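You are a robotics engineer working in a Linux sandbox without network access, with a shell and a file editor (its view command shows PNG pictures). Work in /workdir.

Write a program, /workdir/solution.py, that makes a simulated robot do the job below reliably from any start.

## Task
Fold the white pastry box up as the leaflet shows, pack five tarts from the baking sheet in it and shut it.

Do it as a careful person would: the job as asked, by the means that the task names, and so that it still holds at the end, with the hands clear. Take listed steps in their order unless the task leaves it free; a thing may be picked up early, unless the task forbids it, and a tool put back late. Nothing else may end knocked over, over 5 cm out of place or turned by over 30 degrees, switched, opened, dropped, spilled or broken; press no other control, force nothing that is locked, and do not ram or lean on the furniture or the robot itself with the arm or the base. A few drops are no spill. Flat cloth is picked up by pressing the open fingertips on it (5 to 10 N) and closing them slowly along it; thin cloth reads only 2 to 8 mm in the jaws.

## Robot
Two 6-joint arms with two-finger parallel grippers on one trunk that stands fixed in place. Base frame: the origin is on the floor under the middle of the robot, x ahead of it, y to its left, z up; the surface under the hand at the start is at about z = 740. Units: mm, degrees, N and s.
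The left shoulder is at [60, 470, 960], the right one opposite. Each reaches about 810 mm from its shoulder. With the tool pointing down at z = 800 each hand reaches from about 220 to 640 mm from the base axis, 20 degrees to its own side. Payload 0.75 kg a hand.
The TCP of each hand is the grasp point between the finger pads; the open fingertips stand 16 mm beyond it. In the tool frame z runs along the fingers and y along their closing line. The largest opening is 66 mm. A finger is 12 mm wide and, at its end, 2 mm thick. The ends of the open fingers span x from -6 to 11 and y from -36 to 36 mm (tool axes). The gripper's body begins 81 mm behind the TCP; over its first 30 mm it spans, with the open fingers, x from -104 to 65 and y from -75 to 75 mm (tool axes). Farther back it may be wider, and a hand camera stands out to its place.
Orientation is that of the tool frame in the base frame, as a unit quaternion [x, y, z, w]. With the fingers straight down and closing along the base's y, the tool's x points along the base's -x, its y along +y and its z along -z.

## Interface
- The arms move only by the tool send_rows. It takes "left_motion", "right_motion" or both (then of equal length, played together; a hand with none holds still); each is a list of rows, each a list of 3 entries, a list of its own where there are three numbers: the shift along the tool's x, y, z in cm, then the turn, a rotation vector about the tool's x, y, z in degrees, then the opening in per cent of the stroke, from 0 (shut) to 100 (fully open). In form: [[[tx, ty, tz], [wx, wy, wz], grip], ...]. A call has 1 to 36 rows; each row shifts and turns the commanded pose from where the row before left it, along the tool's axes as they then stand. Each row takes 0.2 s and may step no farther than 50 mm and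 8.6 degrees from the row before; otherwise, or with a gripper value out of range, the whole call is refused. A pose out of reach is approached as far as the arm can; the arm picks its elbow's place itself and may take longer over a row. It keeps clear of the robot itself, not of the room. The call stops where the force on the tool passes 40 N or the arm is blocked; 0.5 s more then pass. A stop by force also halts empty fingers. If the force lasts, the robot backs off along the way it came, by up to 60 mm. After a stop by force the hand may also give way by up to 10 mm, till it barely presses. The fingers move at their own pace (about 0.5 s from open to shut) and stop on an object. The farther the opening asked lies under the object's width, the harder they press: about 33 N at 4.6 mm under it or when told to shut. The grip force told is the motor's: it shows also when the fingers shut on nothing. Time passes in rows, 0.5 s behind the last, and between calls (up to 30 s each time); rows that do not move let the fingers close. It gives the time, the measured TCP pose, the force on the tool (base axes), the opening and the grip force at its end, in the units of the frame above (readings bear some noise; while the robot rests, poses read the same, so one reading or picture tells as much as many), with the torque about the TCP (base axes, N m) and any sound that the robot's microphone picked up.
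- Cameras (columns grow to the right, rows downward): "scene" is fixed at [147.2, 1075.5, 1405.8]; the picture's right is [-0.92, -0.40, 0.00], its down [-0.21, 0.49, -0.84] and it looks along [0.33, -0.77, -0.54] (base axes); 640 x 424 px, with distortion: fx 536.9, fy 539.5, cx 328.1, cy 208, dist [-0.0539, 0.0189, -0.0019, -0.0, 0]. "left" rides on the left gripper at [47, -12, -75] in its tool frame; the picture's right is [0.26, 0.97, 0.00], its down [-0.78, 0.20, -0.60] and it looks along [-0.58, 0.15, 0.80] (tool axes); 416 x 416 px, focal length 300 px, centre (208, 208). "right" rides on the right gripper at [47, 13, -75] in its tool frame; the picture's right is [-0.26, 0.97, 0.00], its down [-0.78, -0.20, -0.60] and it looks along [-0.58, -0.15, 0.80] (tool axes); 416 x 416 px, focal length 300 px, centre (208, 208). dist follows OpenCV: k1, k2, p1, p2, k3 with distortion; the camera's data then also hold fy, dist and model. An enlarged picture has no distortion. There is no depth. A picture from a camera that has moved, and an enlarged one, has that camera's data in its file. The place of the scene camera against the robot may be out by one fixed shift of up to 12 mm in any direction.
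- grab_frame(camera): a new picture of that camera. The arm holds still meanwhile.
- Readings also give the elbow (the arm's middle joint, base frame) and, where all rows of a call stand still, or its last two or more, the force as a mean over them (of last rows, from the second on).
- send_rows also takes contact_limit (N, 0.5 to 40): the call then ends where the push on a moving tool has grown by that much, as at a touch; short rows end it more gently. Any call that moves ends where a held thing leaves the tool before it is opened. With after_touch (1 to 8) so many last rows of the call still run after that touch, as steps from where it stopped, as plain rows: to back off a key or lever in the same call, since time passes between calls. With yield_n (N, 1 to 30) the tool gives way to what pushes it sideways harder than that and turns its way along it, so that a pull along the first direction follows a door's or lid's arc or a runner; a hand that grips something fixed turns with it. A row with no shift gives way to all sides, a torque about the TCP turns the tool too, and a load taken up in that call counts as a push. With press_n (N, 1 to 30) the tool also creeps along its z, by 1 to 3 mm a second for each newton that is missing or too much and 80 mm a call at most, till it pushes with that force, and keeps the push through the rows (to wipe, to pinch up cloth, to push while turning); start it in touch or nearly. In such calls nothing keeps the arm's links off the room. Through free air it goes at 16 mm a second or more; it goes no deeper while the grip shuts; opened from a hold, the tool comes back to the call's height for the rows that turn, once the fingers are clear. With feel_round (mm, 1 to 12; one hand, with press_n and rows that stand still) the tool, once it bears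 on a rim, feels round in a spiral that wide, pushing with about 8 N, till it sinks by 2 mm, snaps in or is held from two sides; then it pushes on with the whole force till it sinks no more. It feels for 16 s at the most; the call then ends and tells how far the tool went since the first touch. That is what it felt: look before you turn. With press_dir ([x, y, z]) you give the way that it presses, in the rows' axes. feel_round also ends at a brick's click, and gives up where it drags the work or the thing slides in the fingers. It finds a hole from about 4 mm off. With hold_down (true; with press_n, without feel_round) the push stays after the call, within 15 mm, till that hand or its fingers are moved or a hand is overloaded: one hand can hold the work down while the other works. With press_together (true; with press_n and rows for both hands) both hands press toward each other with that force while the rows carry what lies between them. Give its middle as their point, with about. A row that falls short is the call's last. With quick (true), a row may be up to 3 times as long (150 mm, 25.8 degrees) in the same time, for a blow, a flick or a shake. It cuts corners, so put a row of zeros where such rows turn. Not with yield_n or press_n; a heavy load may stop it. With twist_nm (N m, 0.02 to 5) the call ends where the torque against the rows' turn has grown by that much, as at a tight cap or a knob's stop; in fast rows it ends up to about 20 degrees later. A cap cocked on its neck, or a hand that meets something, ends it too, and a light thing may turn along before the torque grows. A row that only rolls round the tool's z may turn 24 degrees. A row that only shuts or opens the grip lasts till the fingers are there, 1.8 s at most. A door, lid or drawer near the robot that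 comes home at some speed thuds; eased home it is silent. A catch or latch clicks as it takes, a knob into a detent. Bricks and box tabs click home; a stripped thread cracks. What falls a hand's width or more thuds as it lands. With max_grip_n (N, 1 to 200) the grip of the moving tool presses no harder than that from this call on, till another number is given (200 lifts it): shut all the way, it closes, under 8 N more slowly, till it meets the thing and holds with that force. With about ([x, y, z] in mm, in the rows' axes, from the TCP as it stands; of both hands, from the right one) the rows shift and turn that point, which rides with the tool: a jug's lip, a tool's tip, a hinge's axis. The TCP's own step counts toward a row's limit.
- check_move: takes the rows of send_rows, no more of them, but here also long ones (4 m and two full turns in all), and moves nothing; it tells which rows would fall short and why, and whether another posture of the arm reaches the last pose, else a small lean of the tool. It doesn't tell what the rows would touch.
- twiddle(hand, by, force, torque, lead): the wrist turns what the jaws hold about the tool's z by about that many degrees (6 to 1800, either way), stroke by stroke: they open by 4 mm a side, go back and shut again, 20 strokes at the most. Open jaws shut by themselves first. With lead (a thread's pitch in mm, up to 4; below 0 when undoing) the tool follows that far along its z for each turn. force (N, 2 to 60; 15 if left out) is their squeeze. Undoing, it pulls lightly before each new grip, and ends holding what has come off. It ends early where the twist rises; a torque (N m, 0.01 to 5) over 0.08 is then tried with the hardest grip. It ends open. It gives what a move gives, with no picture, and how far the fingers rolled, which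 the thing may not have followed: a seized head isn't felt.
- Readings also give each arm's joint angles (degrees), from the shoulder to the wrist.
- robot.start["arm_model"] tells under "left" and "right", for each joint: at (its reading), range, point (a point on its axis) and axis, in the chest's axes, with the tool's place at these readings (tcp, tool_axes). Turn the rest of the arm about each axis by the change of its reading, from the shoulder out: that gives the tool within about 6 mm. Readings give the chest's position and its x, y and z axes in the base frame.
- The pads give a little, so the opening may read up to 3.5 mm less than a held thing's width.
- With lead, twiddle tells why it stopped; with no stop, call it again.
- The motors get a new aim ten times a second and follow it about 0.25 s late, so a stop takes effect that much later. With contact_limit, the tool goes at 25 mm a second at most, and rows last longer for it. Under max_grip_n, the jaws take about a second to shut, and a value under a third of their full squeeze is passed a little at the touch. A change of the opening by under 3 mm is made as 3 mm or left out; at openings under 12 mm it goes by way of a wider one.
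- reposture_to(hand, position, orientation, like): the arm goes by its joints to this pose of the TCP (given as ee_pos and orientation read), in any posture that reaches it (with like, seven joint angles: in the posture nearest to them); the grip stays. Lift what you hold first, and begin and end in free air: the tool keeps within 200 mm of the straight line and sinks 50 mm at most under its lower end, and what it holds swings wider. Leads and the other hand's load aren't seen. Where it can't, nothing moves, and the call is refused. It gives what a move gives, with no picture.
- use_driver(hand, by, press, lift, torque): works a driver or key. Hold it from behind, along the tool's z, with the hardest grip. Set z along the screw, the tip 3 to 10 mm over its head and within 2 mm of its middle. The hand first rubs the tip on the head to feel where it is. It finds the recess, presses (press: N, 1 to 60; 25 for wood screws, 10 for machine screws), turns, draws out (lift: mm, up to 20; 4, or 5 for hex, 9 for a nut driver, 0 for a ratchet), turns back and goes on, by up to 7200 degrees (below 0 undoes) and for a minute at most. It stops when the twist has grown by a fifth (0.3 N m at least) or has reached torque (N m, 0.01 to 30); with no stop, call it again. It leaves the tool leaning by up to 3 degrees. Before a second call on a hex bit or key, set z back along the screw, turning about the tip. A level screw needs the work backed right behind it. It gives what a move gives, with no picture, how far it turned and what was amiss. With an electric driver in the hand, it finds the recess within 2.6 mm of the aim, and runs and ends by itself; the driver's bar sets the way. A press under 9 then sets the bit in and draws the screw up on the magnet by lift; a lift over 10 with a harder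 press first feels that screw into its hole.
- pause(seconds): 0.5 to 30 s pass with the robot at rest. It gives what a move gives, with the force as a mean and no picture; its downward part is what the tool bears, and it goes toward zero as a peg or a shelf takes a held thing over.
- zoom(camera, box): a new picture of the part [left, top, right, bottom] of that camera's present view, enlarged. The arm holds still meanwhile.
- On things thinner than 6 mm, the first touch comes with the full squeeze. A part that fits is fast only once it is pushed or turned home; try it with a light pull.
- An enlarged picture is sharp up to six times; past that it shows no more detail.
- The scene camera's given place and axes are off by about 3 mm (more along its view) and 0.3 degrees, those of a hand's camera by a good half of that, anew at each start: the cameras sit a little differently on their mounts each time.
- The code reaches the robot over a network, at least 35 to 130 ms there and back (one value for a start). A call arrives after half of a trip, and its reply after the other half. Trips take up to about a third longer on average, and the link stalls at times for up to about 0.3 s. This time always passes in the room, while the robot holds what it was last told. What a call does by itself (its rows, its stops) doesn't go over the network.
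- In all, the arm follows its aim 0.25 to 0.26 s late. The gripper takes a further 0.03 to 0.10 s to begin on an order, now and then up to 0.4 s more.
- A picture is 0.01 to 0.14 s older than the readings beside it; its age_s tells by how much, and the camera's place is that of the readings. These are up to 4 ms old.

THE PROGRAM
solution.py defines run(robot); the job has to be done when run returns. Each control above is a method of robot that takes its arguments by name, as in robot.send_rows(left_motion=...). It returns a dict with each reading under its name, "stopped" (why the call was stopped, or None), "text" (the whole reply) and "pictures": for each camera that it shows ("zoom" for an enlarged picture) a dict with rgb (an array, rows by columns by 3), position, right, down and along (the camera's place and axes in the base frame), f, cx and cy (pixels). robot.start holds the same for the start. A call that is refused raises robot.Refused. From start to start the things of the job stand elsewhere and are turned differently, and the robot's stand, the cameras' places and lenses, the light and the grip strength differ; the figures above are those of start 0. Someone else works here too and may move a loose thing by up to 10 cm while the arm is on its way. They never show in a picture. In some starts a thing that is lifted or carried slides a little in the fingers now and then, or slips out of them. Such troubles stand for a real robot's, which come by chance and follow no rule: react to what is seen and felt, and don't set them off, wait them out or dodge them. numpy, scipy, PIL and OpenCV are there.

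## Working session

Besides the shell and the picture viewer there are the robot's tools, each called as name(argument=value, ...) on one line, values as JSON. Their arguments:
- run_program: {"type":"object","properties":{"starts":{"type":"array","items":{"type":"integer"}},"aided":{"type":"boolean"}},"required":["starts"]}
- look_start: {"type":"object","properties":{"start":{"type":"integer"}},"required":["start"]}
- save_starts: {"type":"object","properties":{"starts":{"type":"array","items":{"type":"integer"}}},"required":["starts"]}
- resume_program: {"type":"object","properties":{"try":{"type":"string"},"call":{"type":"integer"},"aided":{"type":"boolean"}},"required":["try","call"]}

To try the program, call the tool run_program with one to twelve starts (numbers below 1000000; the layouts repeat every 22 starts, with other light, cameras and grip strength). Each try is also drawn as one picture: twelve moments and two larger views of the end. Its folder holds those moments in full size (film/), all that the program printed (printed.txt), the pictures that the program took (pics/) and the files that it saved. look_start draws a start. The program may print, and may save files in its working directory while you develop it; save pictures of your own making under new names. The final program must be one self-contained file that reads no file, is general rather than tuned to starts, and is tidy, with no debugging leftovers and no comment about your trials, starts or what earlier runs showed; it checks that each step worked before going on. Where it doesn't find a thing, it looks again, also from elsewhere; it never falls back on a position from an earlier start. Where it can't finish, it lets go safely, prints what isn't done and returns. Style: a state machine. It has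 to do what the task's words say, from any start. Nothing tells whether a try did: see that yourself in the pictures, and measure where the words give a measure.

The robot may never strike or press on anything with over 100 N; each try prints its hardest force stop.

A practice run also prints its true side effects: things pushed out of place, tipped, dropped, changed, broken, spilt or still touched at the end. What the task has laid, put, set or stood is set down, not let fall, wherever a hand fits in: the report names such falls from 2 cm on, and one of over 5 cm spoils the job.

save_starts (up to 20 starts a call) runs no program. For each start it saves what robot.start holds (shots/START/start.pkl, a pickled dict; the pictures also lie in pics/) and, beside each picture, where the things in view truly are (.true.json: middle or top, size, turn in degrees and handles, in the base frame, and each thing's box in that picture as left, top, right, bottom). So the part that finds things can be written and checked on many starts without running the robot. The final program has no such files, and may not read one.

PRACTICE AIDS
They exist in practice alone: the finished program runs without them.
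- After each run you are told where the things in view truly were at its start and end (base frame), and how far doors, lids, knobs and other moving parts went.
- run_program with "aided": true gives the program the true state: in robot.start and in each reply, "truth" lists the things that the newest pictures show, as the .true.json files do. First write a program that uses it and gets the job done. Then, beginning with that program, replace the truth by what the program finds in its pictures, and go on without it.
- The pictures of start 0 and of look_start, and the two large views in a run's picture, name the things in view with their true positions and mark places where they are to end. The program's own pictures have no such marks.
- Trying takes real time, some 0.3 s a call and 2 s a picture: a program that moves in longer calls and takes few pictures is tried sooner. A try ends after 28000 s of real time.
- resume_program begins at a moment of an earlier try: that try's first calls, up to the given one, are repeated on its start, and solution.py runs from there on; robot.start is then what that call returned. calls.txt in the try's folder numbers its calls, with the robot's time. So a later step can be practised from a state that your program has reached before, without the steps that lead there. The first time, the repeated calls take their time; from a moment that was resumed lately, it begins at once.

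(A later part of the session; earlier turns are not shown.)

```bash
cd /workdir; cat src/a_geometry.py src/c_rig.py
```

```text
"""Fold the pastry box, pack five tarts in it and shut it.

Lengths are in mm and crease angles in degrees. The box frame lies in the middle of the floor panel:
u points to the lid, v to the left, w up.
"""
import cv2
import numpy as np
from scipy.spatial.transform import Rotation

TABLE = 740.0
HANDS = ('left', 'right')
SIGN = {'left': 1, 'right': -1}
OTHER = {'left': 'right', 'right': 'left'}


# ---------------------------------------------------------------- geometry

def unit(degrees):
    return np.array([np.cos(np.radians(degrees)), np.sin(np.radians(degrees))])


def bearing(vector):
    return np.degrees(np.arctan2(vector[1], vector[0]))


def wrapped(degrees):
    return (degrees + 180) % 360 - 180


def rot(vector):
    return Rotation.from_rotvec(vector).as_matrix()


def rotvec(matrix):
    return Rotation.from_matrix(matrix).as_rotvec()


def rx(degrees):
    return rot([np.radians(degrees), 0, 0])


def ry(degrees):
    return rot([0, np.radians(degrees), 0])


def rz(degrees):
    return rot([0, 0, np.radians(degrees)])


def pose(place=(0, 0, 0), turn=np.eye(3)):
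    T = np.eye(4)
    T[:3, :3], T[:3, 3] = turn, place
    return T


def inv(T):
    return pose(-T[:3, :3].T @ T[:3, 3], T[:3, :3].T)


def apply(T, points):
    return np.asarray(points, float) @ T[:3, :3].T + T[:3, 3]


def from_twist(x):
    return pose(x[:3], rot(x[3:6]))


def to_twist(T):
    return np.r_[T[:3, 3], rotvec(T[:3, :3])]


def from_axes(place, x, y, z):
    return pose(place, Rotation.from_matrix(np.array([x, y, z], float).T).as_matrix())


def tool(yaw=0, lean=0, toward=0):
    """Fingers down and turned by yaw, then leaning so that they point toward the given bearing."""
    return rz(toward) @ ry(-lean) @ rz(yaw - toward) @ np.diag([-1.0, 1, -1])


def between(A, B, mm, degrees, least=1):
    """Even steps from pose A (left out) to pose B."""
    shift, turn = B[:3, 3] - A[:3, 3], rotvec(A[:3, :3].T @ B[:3, :3])
    n = int(np.ceil(max(1, least, np.linalg.norm(shift) / mm, np.degrees(np.linalg.norm(turn)) / degrees)))
    return [pose(A[:3, 3] + shift * k / n, A[:3, :3] @ rot(turn * k / n)) for k in range(1, n + 1)]


class Kinematics:
    """One arm's joints, as its motors read them."""
    JOINTS = [0, 1, 3, 4, 5, 6]

    def __init__(self, model, chest):
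        self.home = np.radians(model['at'])[self.JOINTS]
        self.limits = np.radians(model['range'])[self.JOINTS]
        self.points = np.array(model['point'])[self.JOINTS] + chest
        axes = np.array(model['axis'])[self.JOINTS]
        self.axes = axes / np.linalg.norm(axes, axis=1)[:, None]
        self.tcp = from_axes(np.array(model['tcp']) + chest, *model['tool_axes'])

    def chain(self, q):
        """The tool's pose, with each joint's place and axis."""
        T, points, axes = np.eye(4), [], []
        for point, axis, R in zip(self.points, self.axes, rot(self.axes * (q - self.home)[:, None])):
            points.append(apply(T, point))
            axes.append(T[:3, :3] @ axis)
            T = T @ pose(point - R @ point, R)
        return T @ self.tcp, np.array(points), np.array(axes)

    def forward(self, q):
        return self.chain(q)[0]

    def jacobian(self, q):
        T, points, axes = self.chain(q)
        return T, np.vstack([np.cross(axes, T[:3, 3] - points).T, axes.T])

    def inverse(self, goal, q):
        """The joint angles nearest to q that reach the goal, and by how much they miss it."""
        weight = np.array([1, 1, 1, 200, 200, 200.0])
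        for _ in range(30):
            T, J = self.jacobian(q)
            miss = np.r_[goal[:3, 3] - T[:3, 3], rotvec(goal[:3, :3] @ T[:3, :3].T)] * weight
            if np.linalg.norm(miss) < 0.03:
                break
            J = J * weight[:, None]
            step = np.linalg.solve(J.T @ J + 25 * np.eye(6), J.T @ miss)
            q = np.clip(q + step * min(1, 0.4 / np.abs(step).max()), *self.limits.T)
        return q, np.linalg.norm(miss)


# ---------------------------------------------------------------- the blank

def mirrored(outline):
    return [(u, -v) for u, v in outline[::-1]]


def whole(half):
    return half + mirrored(half)


HALF_CARD = 1.5
SIDE = [(71, 99), (71, 144), (-71, 144), (-71, 99)]
FRONT_EAR = [(-71, 102.3), (-71, 142.4), (-109.5, 142.4), (-129.3, 132.4), (-129.3, 102.3)]
BACK_EAR = [(71, 142.4), (71, 102.3), (123.5, 102.3), (123.5, 132.4), (103.5, 142.4)]
WING = [(250.2, 94.5), (236.4, 131.2), (166.7, 131.2), (152, 124), (140.5, 116.5), (132.4, 109), (127.5, 101),
        (125.7, 94.5)]
INNER = [(-126, 96.5), (-168.8, 93.7), (-168.8, 71.5), (-171.8, 70), (-171.8, 38.7), (-168.8, 37)]
SLOT = [(-69.5, 36.3), (-69.5, 72.8), (-65, 72.8), (-65, 36.3)]
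# name: the panel it hangs on, a point of its crease, the crease's axis, its outline in the flat blank
PANELS = {
    'floor': (None, (0, 0), (1, 0), whole([(74, 99), (-74, 99)])),
    'sideL': ('floor', (0, 99), (1, 0), SIDE),
    'sideR': ('floor', (0, -99), (-1, 0), mirrored(SIDE)),
    'earFL': ('sideL', (-71, 0), (0, 1), FRONT_EAR),
    'earFR': ('sideR', (-71, 0), (0, 1), mirrored(FRONT_EAR)),
    'earBL': ('sideL', (71, 0), (0, -1), BACK_EAR),
    'earBR': ('sideR', (71, 0), (0, -1), mirrored(BACK_EAR)),
    'front': ('floor', (-74, 0), (0, 1), whole([(-74, 100.5), (-119, 100.5)])),
    'top': ('front', (-119, 0), (0, 1), whole([(-119, 96.5), (-126, 96.5)])),
    'inner': ('top', (-126, 0), (0, 1), whole(INNER)),
    'back': ('floor', (74, 0), (0, -1), whole([(119.5, 99.2), (74, 99.2)])),
    'lid': ('back', (119.5, 0), (0, -1), whole([(257, 94.5), (119.5, 94.5)])),
    'flap': ('lid', (257, 0), (0, -1), whole([(294.2, 77.6), (257, 89)])),
    'wingL': ('lid', (0, 94.5), (1, 0), WING),
    'wingR': ('lid', (0, -94.5), (-1, 0), mirrored(WING)),
}
INDEX = {name: i for i, name in enumerate(PANELS)}
PARENT = [INDEX.get(panel[0], -1) for panel in PANELS.values()]
PIVOTS = np.array([panel[1] + (0,) for panel in PANELS.values()], float)
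AXES = np.array([panel[2] + (0,) for panel in PANELS.values()], float)
MASK_ORIGIN = (180, 150)


def blank_tables():
    """Which creases carry each panel, each panel's mask, and samples of all outlines.

    A sample holds its panel, its place, its tangent, its outward normal and the panel across a crease (or -1).
    """
    carried = np.zeros((len(PANELS), len(PANELS)), bool)
    masks = np.zeros((len(PANELS), 300, 480), np.uint8)
    for i, panel in enumerate(PANELS.values()):
        cv2.fillPoly(masks[i], [np.int32((np.array(panel[3]) + MASK_ORIGIN) * 16)], 1, shift=4)
        if i:
            carried[i] = carried[PARENT[i]]
            carried[i, i] = True
    samples = []
    for i, panel in enumerate(PANELS.values()):
        joined = [j for j in range(len(PANELS)) if PARENT[j] == i or PARENT[i] == j]
        for loop in [panel[3]] + ([] if i else [SLOT, mirrored(SLOT)]):
            for a, b in zip(np.array(loop, float), np.roll(loop, -1, 0)):
                length = np.linalg.norm(b - a)
                tangent, count = (b - a) / length, int(length / 4)
                outward = np.array([tangent[1], -tangent[0]])
                for k in range(count):
                    place = a + (b - a) * (k + 0.5) / count
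                    col, row = np.round(place + 1.2 * outward + MASK_ORIGIN).astype(int)
                    across = [j for j in joined if masks[j, row, col]] + [-1]
                    samples.append([i, *place, *tangent, *outward, across[0]])
    return carried, masks, np.array(samples)


CARRIED, MASKS, SAMPLES = blank_tables()


def panel_frames(angles):
    """Each panel's move from the flat blank to its folded place, in the box frame."""
    turns = rot(AXES * np.radians(angles)[:, None])
    frames = [np.eye(4)]
    for i in range(1, len(PANELS)):
        frames.append(frames[PARENT[i]] @ pose(PIVOTS[i] - turns[i] @ PIVOTS[i], turns[i]))
    return np.array(frames)


def hidden(frames, eye, points, owners):
    """Which points some panel other than their own hides from the eye."""
    result = np.zeros(len(points), bool)
    for i, frame in enumerate(frames):
        local, e = apply(inv(frame), points), apply(inv(frame), eye)
        for w in (-1.2, 1.2):
            t = (w - local[:, 2]) / (e[2] - local[:, 2] + 1e-9)
            hit = local[:, :2] + t[:, None] * (e[:2] - local[:, :2]) + MASK_ORIGIN
            near = (t > 0.006) & (t < 1) & (owners != i) & (hit > 0).all(1) & (hit < (479, 299)).all(1)
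            col, row = np.round(hit[near]).astype(int).T
            result[near] |= MASKS[i, row, col] > 0
    return result


def visible_edges(angles, eye):
    """Outline samples that the eye sees: panel, place, tangent, outward normal, and whether the edge is cut."""
    frames = panel_frames(angles)
    panel, across = SAMPLES[:, 0].astype(int), SAMPLES[:, 7].astype(int)
    height = np.einsum('ki,ki->k', frames[:, :3, 2], eye - frames[:, :3, 3])
    face = np.sign(height)
    crease, bend = across >= 0, angles[np.maximum(panel, across)]
    shared = crease & (face[panel] == face[across])
    inset = shared * face[panel] * HALF_CARD * np.tan(np.radians(np.clip(bend, -90, 90)) / 2)
    flat = np.c_[SAMPLES[:, 1:3] - SAMPLES[:, 5:7] * inset[:, None], face[panel] * HALF_CARD]
    R = frames[panel, :3, :3]
    points = np.einsum('nij,nj->ni', R, flat) + frames[panel, :3, 3]
    keep = ~crease | ((np.abs(bend) > 35) & (~shared | (panel > across)))
    keep &= np.abs(height[panel]) > 0.1 * np.linalg.norm(eye - points, axis=1)
    keep[keep] = ~hidden(frames, eye, points[keep], panel[keep])
    tangent = np.einsum('nij,nj->ni', R[:, :, :2], SAMPLES[:, 3:5])
    outward = np.einsum('nij,nj->ni', R[:, :, :2], SAMPLES[:, 5:7])
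    return panel[keep], points[keep], tangent[keep], outward[keep], ~crease[keep]


# ---------------------------------------------------------------- moving and looking

FULL_GAP = 66.0
TIP_X, TIP_Z, TIP_THICKNESS = 2.0, 16.0, 2.5
TIP = np.array([TIP_X, 0, TIP_Z])
FIRM = 12.0


class Trouble(Exception):
    """A step cannot go on as planned."""


class Arm:
    """What one arm was last told, and where its motors stand.

    The joints are soft: each lags by a sag and by a drag against its last motion, and both grow with the lever
    that the hand's weight has on it.
    """
    SAG, SAG_PER_MM = np.radians([-0.05, 0.65, -0.23, 0.05, 0, -0.1]), np.radians([0, 39, 5, 50, 41, 0]) / 1e4
    DRAG, DRAG_PER_MM = np.radians([0.13, -0.16, 0.06, 0.17, 0.17, 0.13]), np.radians([0, 22, 13, 0, 0, 0]) / 1e4
    STIFFNESS = 1000 * np.array([75, 265, 240, 60, 50, 15.0])

    def __init__(self, kinematics):
        self.kinematics, self.q = kinematics, kinematics.home.copy()
        self.opening = self.gap = FULL_GAP
        self.restart(kinematics.tcp)

    def restart(self, aim):
        self.aim, self.goal, self.led = aim, self.q, self.q
        self.slack, self.trim, self.wrench = np.zeros(6), np.zeros(6), np.zeros(6)

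    def row_to(self, q, wrench, opening):
        """The row that brings the joints to q while the tool exerts this force and moment."""
        T, J = self.kinematics.jacobian(q)
        lever = J.T @ np.r_[0, 0, 1, np.cross(-100 * T[:3, 2], (0, 0, 1))]
        self.trim = self.trim * np.exp(-np.abs(q - self.goal).max() / 1.5)
        led = q + J.T @ wrench / self.STIFFNESS + self.trim
        if max(wrench[2], self.wrench[2]) > -FIRM:
            self.slack = np.clip(self.slack + (led - self.led) / np.radians(0.12), -1, 1)
        drag = np.maximum(self.DRAG + self.DRAG_PER_MM * np.abs(lever), 0)
        aim = self.kinematics.forward(led + self.SAG + self.SAG_PER_MM * lever + self.slack * drag)
        step = to_twist(inv(self.aim) @ aim)
        step /= max(1, np.linalg.norm(step[:3]) / 49, np.degrees(np.linalg.norm(step[3:])) / 8.5)
        self.goal, self.led, self.aim, self.wrench, self.opening = q, led, self.aim @ from_twist(step), wrench, opening
        return [(step[:3] / 10).tolist(), np.degrees(step[3:]).tolist(), float(100 * opening / FULL_GAP)]


class Stop:
    """A point of a hand's way: the tool's pose, its opening, and the push that it exerts at a point of the tool."""

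    def __init__(self, place, opening=None, push=(0, 0, 0), at=TIP, moment=(0, 0, 0)):
        self.place, self.opening = place, opening
        self.wrench = np.r_[push, np.cross(place[:3, :3] @ at, push) + moment]


class Rig:
    """The robot, moved in true poses: the belief's calibration turns them into the motors' terms."""

    def __init__(self, robot):
        self.robot, self.belief = robot, Belief(robot.start)
        self.arms = {hand: Arm(self.belief.arms[hand]) for hand in HANDS}
        self.reply, self.heard, self.scene = robot.start, '', View('scene', robot.start['pictures']['scene'])

    def told(self, hand):
        return pose(self.reply[hand + '_ee_pos'], Rotation.from_quat(self.reply[hand + '_orientation']).as_matrix())

    def read(self, reply):
        self.reply = reply
        self.heard += ''.join(line for line in reply['text'].splitlines() if line.startswith('heard'))
        for hand, arm in self.arms.items():
            near = np.radians(reply[hand + '_joint angles'])[Kinematics.JOINTS]
            arm.q, arm.gap = arm.kinematics.inverse(self.told(hand), near)[0], reply[hand + '_finger_gap']

    def at(self, hand):
        return self.belief.tool_pose(hand, self.arms[hand].q)

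    def bound_for(self, hand):
        return self.belief.tool_pose(hand, self.arms[hand].goal)

    def posture(self, hand, place):
        """The joint angles for a pose, with the wrist the usual way round."""
        here = place[:2, 3] - (60, 470 * SIGN[hand])
        for forearm, roll in ((0, 0), (0, 120), (0, -120), (70, -60), (-70, 60), (70, 90), (-70, -90)):
            q, miss = self.belief.joints_for(hand, place, np.radians([-bearing(here), 30, 90, forearm, 55, roll]))
            if miss < 2 and q[4] > 0:
                return q
        raise Trouble(f'the {hand} hand does not reach {place[:3, 3].round()}')

    def swing(self, hand, place):
        """Let the robot find its way through free air. This also fixes the commanded pose, which rows only add to."""
        arm, q = self.arms[hand], self.posture(hand, place)
        aim = arm.kinematics.forward(q)
        self.read(self.robot.reposture_to(hand=hand, position=aim[:3, 3].tolist(),
                                          orientation=Rotation.from_matrix(aim[:3, :3]).as_quat().tolist(),
                                          like=np.insert(np.degrees(q), 2, 0).tolist()))
        arm.restart(aim)

    def travel(self, places, opening=None, **options):
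        """Bring the hands through free air to these poses, turning all joints evenly."""
        plans = {}
        for hand, place in places.items():
            arm, end = self.arms[hand], self.posture(hand, place)
            way = [arm.kinematics.forward(q) for q in np.linspace(arm.goal, end, 9)]
            count = 8 * max(len(between(a, b, 0.42, 0.075)) for a, b in zip(way, way[1:])) // 100 + 1
            plans[hand] = [(q, np.zeros(6), arm.opening if opening is None else opening)
                           for q in np.linspace(arm.goal, end, count + 1)[1:]]
        self.play(plans, **options)

    def plan(self, hand, stops, mm=35, degrees=7):
        """Joint angles, wrench and opening for each row of the way through these stops."""
        arm = self.arms[hand]
        rows, q, place, wrench, opening = [], arm.goal, self.bound_for(hand), arm.wrench, arm.opening
        for stop in stops:
            stop = stop if isinstance(stop, Stop) else Stop(stop)
            change, widen = stop.wrench - wrench, 0 if stop.opening is None else stop.opening - opening
            steps = between(place, stop.place, mm, degrees, np.linalg.norm(change[:3]) / 3)
            for k, step in enumerate(steps, 1):
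                q, miss = self.belief.joints_for(hand, step, q)
                if miss > 2:
                    raise Trouble(f'the {hand} hand does not reach {step[:3, 3].round()}')
                rows.append((q, wrench + change * k / len(steps), opening + widen * k / len(steps)))
            place, wrench, opening = stop.place, stop.wrench, opening + widen
        return rows

    def play(self, plans, **options):
        """Play the hands' plans together; a shorter one waits at its end."""
        length = max(map(len, plans.values()))
        for first in range(0, length, 36):
            motions = {hand + '_motion': [self.arms[hand].row_to(*rows[min(k, len(rows) - 1)])
                                          for k in range(first, min(first + 36, length))]
                       for hand, rows in plans.items()}
            self.read(self.robot.send_rows(**motions, **options))
            if self.reply['stopped']:
                for hand, arm in self.arms.items():
                    arm.restart(self.told(hand))
                raise Trouble(f"a move was stopped: {self.reply['stopped']}")

    def move(self, hand, *stops, mm=35, degrees=7, **options):
        self.play({hand: self.plan(hand, stops, mm, degrees)}, **options)

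    def together(self, ways, mm=35, degrees=7, **options):
        self.play({hand: self.plan(hand, stops, mm, degrees) for hand, stops in ways.items()}, **options)

    def settle(self, *hands, mm=1.5):
        """In free air: correct the aim till the fingertips are this near to their goal."""
        for _ in range(3):
            off = {hand: self.arms[hand] for hand in hands
                   if np.linalg.norm(apply(self.at(hand), TIP) - apply(self.bound_for(hand), TIP)) > mm}
            if not off:
                return
            for arm in off.values():
                arm.trim = arm.trim + 0.7 * np.clip(arm.goal - arm.q, -0.03, 0.03)
            self.play({hand: [(arm.goal, arm.wrench, arm.opening)] for hand, arm in off.items()})

    def grip(self, hands, opening, rows=1, **options):
        self.play({hand: [(self.arms[hand].goal, self.arms[hand].wrench, opening)] * rows for hand in hands}, **options)

    def wait(self, seconds):
        self.read(self.robot.pause(seconds=seconds))

    def view(self, camera):
        view = View(camera, self.robot.grab_frame(camera=camera)['pictures'][camera], self.belief.mounts.get(camera))
        if camera not in HANDS:
            return view, None
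        arm = self.arms[camera]
        return view, arm.kinematics.inverse(view.told @ inv(self.belief.mounts[camera]), arm.q)[0]

    def close_up(self, target, radius):
        """An enlarged picture from the scene camera of a ball round this point."""
        place = apply(inv(self.belief.camera_pose(self.scene, None)), target)
        half = radius * self.scene.focal[0] / place[2] * self.scene.size / self.scene.size[0]
        middle = np.clip(self.scene.pixels(place), half, self.scene.size - half)
        reply = self.robot.zoom(camera='scene', box=np.r_[middle - half, middle + half].astype(int).tolist())
        return View('scene', reply['pictures']['zoom']), None

    def look(self, camera):
        """Take a picture and learn from it. Tells whether the box was made out."""
        return self.belief.survey([self.view(camera)]) > 0

    def viewpoint(self, hand, turn, target, distance):
        """The tool pose from which the hand's camera has the target over the fingertips."""
        mount = self.belief.mounts[hand]
        ray = mount[:3, :3] @ np.array([0, -0.2, 1])
        return pose(target - turn @ (mount[:3, 3] + distance * ray / np.linalg.norm(ray)), turn)
```

```bash
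cd /workdir; cat src/d_hands.py
```

```text
# ---------------------------------------------------------------- what the hands can do

FINGER = (FULL_GAP + TIP_THICKNESS) / 2


def span(first, last, step):
    """Even steps of at most this size from the first value (left out) to the last."""
    return np.linspace(first, last, int(abs(last - first) / step) + 2)[1:]


def touch(frame, point, turn, push=(0, 0, 0), opening=None, offset=0.0):
    """A stop with the fingertips, or the one at this offset along the closing line, on a point of the frame."""
    tip = np.array([TIP_X, offset, TIP_Z])
    return Stop(frame @ pose(point - turn @ tip, turn), opening, frame[:3, :3] @ push, tip)


def reaching(hand, point, yaw=0, least=0):
    """The tool's turn that leans away from the shoulder just enough to reach a point near the table."""
    way = point[:2] - (60, 470 * SIGN[hand])
    return tool(yaw, max(least, np.degrees(np.arcsin(np.clip((np.linalg.norm(way) - 550) / 216, 0, 1)))), bearing(way))


def crease_frame(box, name, along=0.0):
    """A frame on a crease of the floor: x runs along the crease, y outward and z up."""
    axis = AXES[INDEX[name]]
    return box @ from_axes(PIVOTS[INDEX[name]] + along * np.abs(axis), axis, np.cross((0, 0, 1), axis), (0, 0, 1))


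def polar(angle, radial, tangential=0.0):
    """In a crease's frame: so far along a panel that stands at this angle, and so far toward its inner face."""
    return np.r_[0, radial * unit(angle) + tangential * unit(angle + 90)]


class Hands(Rig):
    """Moves of both hands at the box."""

    def __init__(self, robot):
        super().__init__(robot)
        self.holding = None

    @property
    def box(self):
        return self.belief.box_pose()

    def way_out(self, hand, mm=90):
        """Ease off, go back along the fingers to this height over the table, then away from the other hand."""
        place = self.bound_for(hand)
        clear = pose((0, 0, 6)) @ place
        way = -place[:3, 2] if place[2, 2] < -0.7 else np.array([0, 0, 1])
        up = pose(way * max(0, TABLE + mm - clear[2, 3]) / way[2]) @ clear
        return [place, clear, up, pose((0, SIGN[hand] * np.clip(130 - SIGN[hand] * up[1, 3], 0, 90), 0)) @ up]

    def rise(self):
        self.holding = None
        mm = 225 if self.belief.angle('back') > 25 else 125
        self.together({hand: self.way_out(hand, mm) for hand in HANDS})

    def inspect(self, target=(0, 0, 0), distance=330):
        """Stand back and look with all cameras, widening the search till the box is made out."""
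        self.rise()
        target = apply(self.box, target)
        self.travel({'left': self.viewpoint('left', tool(-24, 12, -24), target, distance),
                     'right': self.viewpoint('right', tool(100, 20, 90), target, distance)}, FULL_GAP, max_grip_n=200)
        shots = [self.view('left'), self.view('right'), self.close_up(target, 260)]
        for mm, degrees in ((6, 3), (15, 8), (45, 12)):
            self.belief.doubt_box(mm, degrees)
            if self.belief.survey(shots) > 1:
                return
        raise Trouble('the box is not in sight')

    def grasp(self, name, tip, way, flip=1, off=0.0, opening=None, **angles):
        """A stop with the fingers on both faces of a panel, pointing along it to a place given in the flat blank."""
        folded = np.array([angles.get(other, self.belief.angle(other)) for other in PANELS])
        z, y = np.r_[unit(way), 0], np.array([0, 0, flip])
        turn = np.array([np.cross(y, z), y, z]).T
        return touch(self.box @ panel_frames(folded)[INDEX[name]], np.r_[tip, 0] - off * z, turn, opening=opening)

    def hold(self, hand, spot, press, lean=33, yaw=0, toward=None):
        """Pin the floor to the table with the shut fingers."""
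        def at(w, push=0):
            return touch(pose(apply(self.box, (*spot, 0))), (0, 0, w), tool(yaw, lean, toward or -75 * SIGN[hand]), (0, 0, -push))
        self.travel({hand: at(110).place}, 0, max_grip_n=200)
        self.move(hand, at(12))
        self.settle(hand)
        self.move(hand, at(3), at(3, press), mm=5)
        self.holding = hand

    def work(self, hand, stops, mm=5, **options):
        """Move one hand through these stops while the holding hand leans against its push."""
        plans = {hand: self.plan(hand, stops, mm)}
        if self.holding:
            arm, place = self.arms[self.holding], self.bound_for(self.holding)
            plans[self.holding] = [(arm.goal, Stop(place, push=np.r_[-0.65 * wrench[:2], arm.wrench[2]]).wrench, 0)
                                   for _, wrench, _ in plans[hand]]
        self.play(plans, **options)

    def drag(self, spots, goal, press=9):
        """Press open fingertips on these spots of the card and slide the box to the goal pose."""
        box, ways = self.box, {}
        for hand, spot in spots.items():
            way = apply(goal, (*spot, 0)) - apply(box, (*spot, 0))
            push = 0.3 * press * way / (np.linalg.norm(way) + 1) - (0, 0, press)

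            def at(frame, w, force=(0, 0, 0)):
                point = apply(frame, (*spot, w))
                return touch(np.eye(4), point, reaching(hand, point, least=18 * (len(spots) - 1)), force, 0)
            ways[hand] = [[at(box, 100), at(box, 14)], [at(box, 2.5), at(box, 2.5, (0, 0, -press))],
                          [at(frame, 2.5, push) for frame in [box] + between(box, goal, 10, 2)]
                          + [at(goal, 2.5, (0, 0, -press)), at(goal, 14)]]
        self.travel({hand: way[0][0].place for hand, way in ways.items()}, 0, max_grip_n=200)
        for part, mm in enumerate((35, 5, 15)):
            self.together({hand: way[part] for hand, way in ways.items()}, mm, max_grip_n=200)
        self.belief.expect_box(*goal[:2, 3], bearing(goal[:2, 0]), 8, 3 if len(spots) > 1 else 12)

    def aside(self, hand):
        self.travel({hand: pose((300, 270 * SIGN[hand], 970), tool(-30 * SIGN[hand]))})

    def place_box(self, x, y):
        """Slide the box to a place with its lid pointing ahead: from afar with one hand, then with both."""
        for _ in range(4):
            here, heading = self.box[:3, 3], bearing(self.box[:2, 0])
            if np.hypot(here[0] - x, here[1] - y) < 14 and abs(heading) < 5:
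                return
            if np.hypot(here[0] - x, here[1] - y) > 70 or abs(heading) < 3:
                self.aside('right')
                self.drag({'left': (0, 0) if self.belief.angle('sideL') > 30 else (30, 0)}, pose((x, y, here[2]), rz(heading)))
            else:
                hand = 'left' if heading > 0 else 'right'
                self.drag({hand: (160, 60 * SIGN[hand]), OTHER[hand]: (-15, -35 * SIGN[hand])}, pose((x, y, here[2])))
            self.inspect()
        raise Trouble('the box does not stay where it is pushed')

    def poke(self, hand, frame, turn, finger, way):
        """Lift a panel by the friction of one open fingertip on its edge, along a way of places, forces, openings."""
        def at(point, force=(0, 0, 0), opening=FULL_GAP):
            return touch(frame, np.array(point, float), turn, force, opening, finger * opening / 2)
        length, push = way[0][0][1], way[0][1][1]
        if np.linalg.norm(self.bound_for(hand)[:3, 3] - at((0, length, 0)).place[:3, 3]) > 50:
            self.travel({hand: at((0, length + 5, 100)).place}, FULL_GAP, max_grip_n=200)
        self.move(hand, at((0, length + 5, 10)))
        self.settle(hand)
        self.move(hand, at((0, length + 5, -1)), at((0, length + 5, -1), (0, 0, -4)), mm=4)
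        self.work(hand, [at((0, length, -1), (0, push, w)) for w in np.r_[-4:1.6:0.5]]
                  + [at((0, length, w), (0, push, 1.5)) for w in range(3)])
        stops = [at(*step) for step in way[1:]]
        self.work(hand, stops, 9)
        self.probe('poked')

    def push_over(self, hand, name, along, length, first, last, force=8):
        """Get a fingertip behind a panel that stands at the first angle or more, and push it over to the last."""
        sign, frame, radius = SIGN[hand], crease_frame(self.box, name, along), length - 11

        def at(point, force=(0, 0, 0)):
            return touch(frame, np.array(point, float), tool(90 - 90 * sign, 50, -90), force, FULL_GAP, sign * FINGER)
        self.move(hand, at((0, length + 21, 50)), max_grip_n=200)
        self.work(hand, [at((0, length + 15, 5)), at((0, length - 5, 5))], 12)
        self.probe('under')
        self.work(hand, [at(polar(a, radius, -4), polar(a, 0, np.interp(a, (first, first + 35, 130, last), (2, 6, 6, force))))
                         for a in span(first, last, 7)])
        self.wait(6)
        self.probe('over')
        back = 0.5 * last
        self.work(hand, [at(polar(a, radius, -4)) for a in span(last - 8, back, 10)]
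                  + [at(polar(back, radius, -4) + (0, 28, w)) for w in (12, 47)], 10)
        self.belief.expect_angle(name, 0.45 * last, 24)

    def fold_over(self, hand, name, along, length, last, pin, lean=28, press=16, force=14):
        """Lift a flat panel by its edge, then get under it and push it over to the last angle."""
        sign, frame = SIGN[hand], crease_frame(self.box, name, along)
        self.aside(hand)
        self.hold(OTHER[hand], apply(inv(self.box) @ frame, (0, -pin, 0))[:2], press, lean)
        if self.belief.angle(name) < 15:
            self.poke(hand, frame, tool(90 - 90 * sign, 9, -90), sign,
                      [(polar(a, length, -1), (0, np.interp(a, (25, 60), (-14, -9)), np.interp(a, (0, 25, 50), (1.5, 2, 0))))
                       for a in np.r_[0, 5:19:3, 22:58:5]] + [(polar(57, length + 6), (0, 0, 0)), (polar(47, length + 18), (0, 0, 0))])
        self.push_over(hand, name, along, length, 23, last, force)

    def raise_side(self, hand):
        name = 'sideL' if hand == 'left' else 'sideR'
        self.fold_over(hand, name, -10, 45, 156, 131)
        for ear in ('earF', 'earB'):
            self.belief.expect_angle(ear + name[-1], -22, 17)

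    def turn_ears(self, ears):
        """Pinch two ears at opposite corners; each hand turns its ear in while the other steadies the box."""
        def at(hand, angle, back=0, opening=None):
            tip = (106 if 'B' in ears[hand] else -106, 126.5 * SIGN[hand])
            return self.grasp(ears[hand], tip, (12 * np.sign(tip[0]) - 90) * SIGN[hand], -np.sign(tip[0] * tip[1]), back, opening, **{ears[hand]: angle})
        angles = {hand: self.belief.angle(ears[hand]) for hand in HANDS}
        self.travel({hand: at(hand, angles[hand], 95).place for hand in HANDS}, 28)
        self.together({hand: [at(hand, angles[hand], 24)] for hand in HANDS})
        self.settle(*HANDS, mm=2.5)
        self.together({hand: [at(hand, angles[hand])] for hand in HANDS}, 10)
        self.grip(HANDS, 0)
        self.probe('pinched')
        for hand, back in zip(HANDS, (72, 94)):
            self.move(hand, *[at(hand, a) for a in span(angles[hand], 158, 7.8)], degrees=8)
            self.wait(5)
            self.probe(ears[hand])
            self.move(hand, *[at(hand, a) for a in span(158, back, 7.8)], degrees=8)
            self.belief.expect_angle(ears[hand], 70, 24)
        self.move('left', *[at('left', a) for a in span(72, 94, 7.8)], degrees=8)
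        self.grip(HANDS, 24)
        self.together({hand: [at(hand, 94, 70)] for hand in HANDS}, 20)

    def raise_front(self):
        def edge(a, below=0):
            bend = np.interp(a, (0, 12, 25, 45), (0, 9, 12, 6))
            return polar(a, 45) + polar(a + bend, 7) + polar(a + 1.9 * bend, 42.8, -1) - (0, 0, below)
        self.aside('left')
        self.hold('right', (14, -18), 12, 28, -90, 100)
        frame, turn = crease_frame(self.box, 'front', 15), tool(180, 9, -90)
        self.poke('left', frame, turn, -1, [(edge(a), (0, -9.5, 0)) for a in np.r_[0:23:1.5]]
                  + [(edge(a), (0, -a / 2.5, 0)) for a in (18, 14, 10)] + [((0, 100, 14), (0, 0, 0))])
        self.poke('left', frame, turn, -1,
                  [(edge(a, np.interp(a, (0, 3, 50, 85), (0, 5, 8, 16))),
                    (0, -np.interp(a, (25, 50), (6.5, 4)), np.interp(a, (25, 40), (1.5, 0))),
                    np.interp(a, (30, 70), (FULL_GAP, 24))) for a in np.r_[0, 4:28:2.5, 29:90:4]])
        self.wait(3)
        self.probe('up')
        self.work('left', [touch(frame, point, turn, (0, 0, 0), 24, -12) for point in (edge(70, 14), edge(50, 10), edge(45, 0) + (0, 10, 10))], 12)
        self.belief.expect_angle('front', 35, 20)

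    def roll_front(self):
        """Push the inner wall over with one fingertip, then squeeze it home against the other."""
        frame, slant = crease_frame(self.box, 'front', 26), ry(10) @ tool(180)

        def at(front, top, inner, way=0, push=0, off=0):
            point = polar(front, 45) + polar(front + top, 7) + polar(front + top + inner, 32, -1.5 - off)
            lean = np.interp(front + top + inner, (50, 90, 135, 160, 180), (12, 30, 20, 10, 0))
            opening = 46 if front + top + inner < 205 else min(46, 10 - point[1])
            return touch(frame, point, rx(-lean) @ slant, polar(way, push), opening, opening / 2 + 1.2)
        start, self.heard = self.belief.angle('front'), ''
        self.aside('left')
        self.hold('right', (35, -10), 14, 26, -120, 105)
        first = at(start, 0, 0, off=20)
        for name in ('front', 'top', 'inner'):
            self.belief.expect_angle(name, 70, 20)
        self.travel({'left': pose((0, 0, 60)) @ first.place}, 46)
        self.move('left', first)
        self.work('left', [at(a, 0, 0, a + 90, 3.5, off=3) for a in span(start, 88, 5)], 12)
        self.work('left', [at(90, *step) for step in ((6, 5, 200, 3.5), (11, 9, 220, 6), (20, 13, 232, 8), (32, 13, 243, 8), (50, 13, 256, 6))], 3)
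        self.holding, push = None, 5
        self.move('right', *self.way_out('right'))
        for top, inner in ((70, 13), (90, 13), (98, 24), (98, 36), (98, 47)):
            push = np.clip(push + 0.6 * (apply(self.at('left'), TIP) - apply(self.bound_for('left'), TIP))[2], 0, 18)
            self.move('left', at(90, top, inner, 270, push), mm=3)
        self.grip(['left'], 0, 4)
        for _ in range(3):
            self.grip(['left'], 26, max_grip_n=200)
            self.move('left', touch(frame, np.array([0, -7, 8]), tool(180)), mm=3)
            self.settle('left', mm=1)
            self.grip(['left'], 0, 6)
            self.grip(['left'], 0, 3, max_grip_n=12)
            self.move('left', touch(frame, np.array([0, -7, 5]), tool(180), (0, 0, -24)))
            self.wait(1)
            self.move('left', touch(frame, np.array([0, -7, 8]), tool(180)))
            if 'click' in self.heard:
                break
        self.grip(['left'], 26, max_grip_n=200)
        self.move('left', touch(frame, np.array([0, -3.5, 70]), tool(180)), mm=15)
        if 'click' in self.heard:
            for name, angle in (('front', 90), ('top', 84), ('inner', 96)):
                self.belief.expect_angle(name, angle, 2)

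    def seat_front(self):
        def at(w, push=0):
            return touch(self.box, np.array([-69, 0, w]), tool(30), (0, 0, -push), 0)
        self.aside('left')
        self.travel({'right': at(110).place}, 0)
        self.move('right', at(56))
        self.settle('right')
        self.move('right', at(46), at(46, 20), mm=5)
        self.wait(3)
        self.probe('seated')
        self.move('right', at(46), at(110))

    def carry(self, x, y, heading):
        """Take the tray by its right wall and slide it to this place."""
        box, goal = self.box, pose((x, y, TABLE + HALF_CARD), rz(heading))

        def at(frame, w, opening=None):
            return touch(frame, np.array([0, -99, w]), tool(0), opening=opening)
        self.aside('left')
        self.travel({'right': at(box, 110).place}, 30, max_grip_n=200)
        self.move('right', at(box, 55))
        self.settle('right')
        self.move('right', at(box, 27), mm=10)
        self.grip(['right'], 0, 2)
        self.move('right', *[at(frame, 27) for frame in between(box, goal, 14, 4)])
        self.settle('right')
        self.grip(['right'], 30)
        self.move('right', at(goal, 110))
        self.belief.expect_box(x, y, heading, 5, 3)

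    def pinch_front(self):
        def at(w):
            return touch(self.box, np.array([-70.5, 35, w]), tool(-90))
        self.travel({'right': at(110).place}, 34, max_grip_n=200)
        self.move('right', at(56))
        self.settle('right')
        self.move('right', at(18), mm=10)
        self.grip(['right'], 0, 2)
        return at(18).place

    def raise_lid(self, reach, last):
        """Tip the tray to get a finger under the lid's end, then swing lid and back wall up about the floor's crease."""
        frame = crease_frame(self.box, 'back', -30)

        def at(point, force=(0, 0, 0)):
            return touch(frame, np.array(point, float), tool(0, 50, -90), force, FULL_GAP, FINGER)
        self.travel({'left': at((0, reach + 70, 90)).place}, FULL_GAP, max_grip_n=200)
        self.move('left', at((0, reach + 50, 9)))
        grasp = self.pinch_front()
        self.move('right', self.tipped(7) @ grasp, degrees=2)
        self.probe('tipped')
        self.move('left', at((0, reach - 18, 9)), mm=15)
        self.move('right', Stop(grasp, push=(0, 0, -7)), degrees=2)
        self.holding = 'right'
        self.probe('scooped')
        self.work('left', [at(polar(a, reach - 18, -2), polar(a, 0, 1.5)) for a in span(3, last, 4)], 20)
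        self.probe('raised')
        self.wait(5)
        self.work('left', [at(polar(a, reach - 18, -2)) for a in span(last, 40, 6)] + [at(polar(40, reach + 40))], 25)
        self.holding = None
        self.move('right', grasp)
        self.grip(['right'], 34)
        self.belief.expect_angle('back', 50, 10)
        self.belief.expect_angle('lid', 15, 12)

    def tipped(self, degrees):
        """The move that tips the tray forward over its front edge."""
        edge = self.box @ pose((-75.5, 0, -HALF_CARD))
        return edge @ pose(turn=ry(-degrees)) @ inv(edge)

    def fold_flap(self, last=160):
        """Tip the tray to pinch the flap, turn the flap up about its crease and push it over."""
        def at(tip, flap, off=0, opening=None):
            stop = self.grasp('flap', (267, -5), 184, -1, off, opening, back=0, lid=0, flap=flap)
            return Stop(self.tipped(tip) @ stop.place, opening)
        self.travel({'left': pose((0, 0, 50)) @ at(10, 20, 75).place}, FULL_GAP, max_grip_n=200)
        self.move('left', at(10, 20, 75))
        grasp = self.pinch_front()
        self.move('right', self.tipped(10) @ grasp, degrees=2)
        self.move('left', at(10, 20), mm=15)
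        self.probe('around')
        self.grip(['left'], 0, 2)
        self.probe('pinched')
        way = [(np.interp(a, (20, 75), (10, 0.7)), a) for a in span(20, 132, 6)]
        self.together({'left': [at(*step) for step in way], 'right': [self.tipped(tip - 0.7) @ grasp for tip, _ in way]}, degrees=8)
        self.wait(4)
        self.probe('turned')
        self.move('left', *[at(0.7, a) for a in span(132, 80, 7)], degrees=8)
        self.grip(['left'], 40)
        self.move('left', at(0.7, 80, 60))
        self.move('right', Stop(grasp, push=(0, 0, -7)))
        self.holding = 'right'
        self.push_over('left', 'flap', 0, 37.2, 55, last)
        self.holding = None
        self.move('right', grasp)
        self.grip(['right'], 34)

    def shut_lid(self):
        """Bring the lid down with one fingertip while the other hand backs the front wall."""
        box = self.box

        def lid(back, bend, push=0, off=0):
            point = polar(back, 45.5) + polar(back + bend, 100, -1.5 - off)
            lean = np.interp(back + bend, (55, 110, 180), (70, 62, 30))
            return touch(crease_frame(box, 'back', -5), point, tool(0, lean, -90), polar(back + bend + 90, push), 12, -7)

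        def front(u, w):
            return touch(box, np.array([u, 0, w]), tool(-90, 45, 0), opening=0)
        back, bend = self.belief.angle('back'), self.belief.angle('lid')
        first = lid(back, bend, off=18)
        behind = pose(70 * box[:3, 0]) @ first.place
        self.travel({'left': pose((0, 0, 120)) @ behind, 'right': front(-95, 110).place}, 12, max_grip_n=200)
        self.together({'left': [behind, first], 'right': [front(-88, 36)]})
        self.settle(*HANDS)
        self.move('right', front(-77, 36), mm=4)
        self.probe('behind')
        way = [(a, *(np.interp(a, (back, 90), ends) for ends in ((bend, 20), (0, 2)))) for a in span(back, 90, 5)]
        way += [(90, b, 2.5) for b in span(20, 90, 4)]
        self.holding = 'right'
        for part in np.array_split(way, 7):
            self.work('left', [lid(*step) for step in part], 10)
            self.probe(f'{part[-1]}')
        self.work('left', [lid(90, 90, 12)])
        self.wait(6)
        self.probe('home')
        self.work('left', [lid(90, 90)])
        for b in (87, 80, 65):
            self.work('left', [lid(90, b)])
            self.probe(f'free {b}')
        self.holding = None
        for name in ('back', 'lid', 'flap'):
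            self.belief.expect_angle(name, 85, 6)
```

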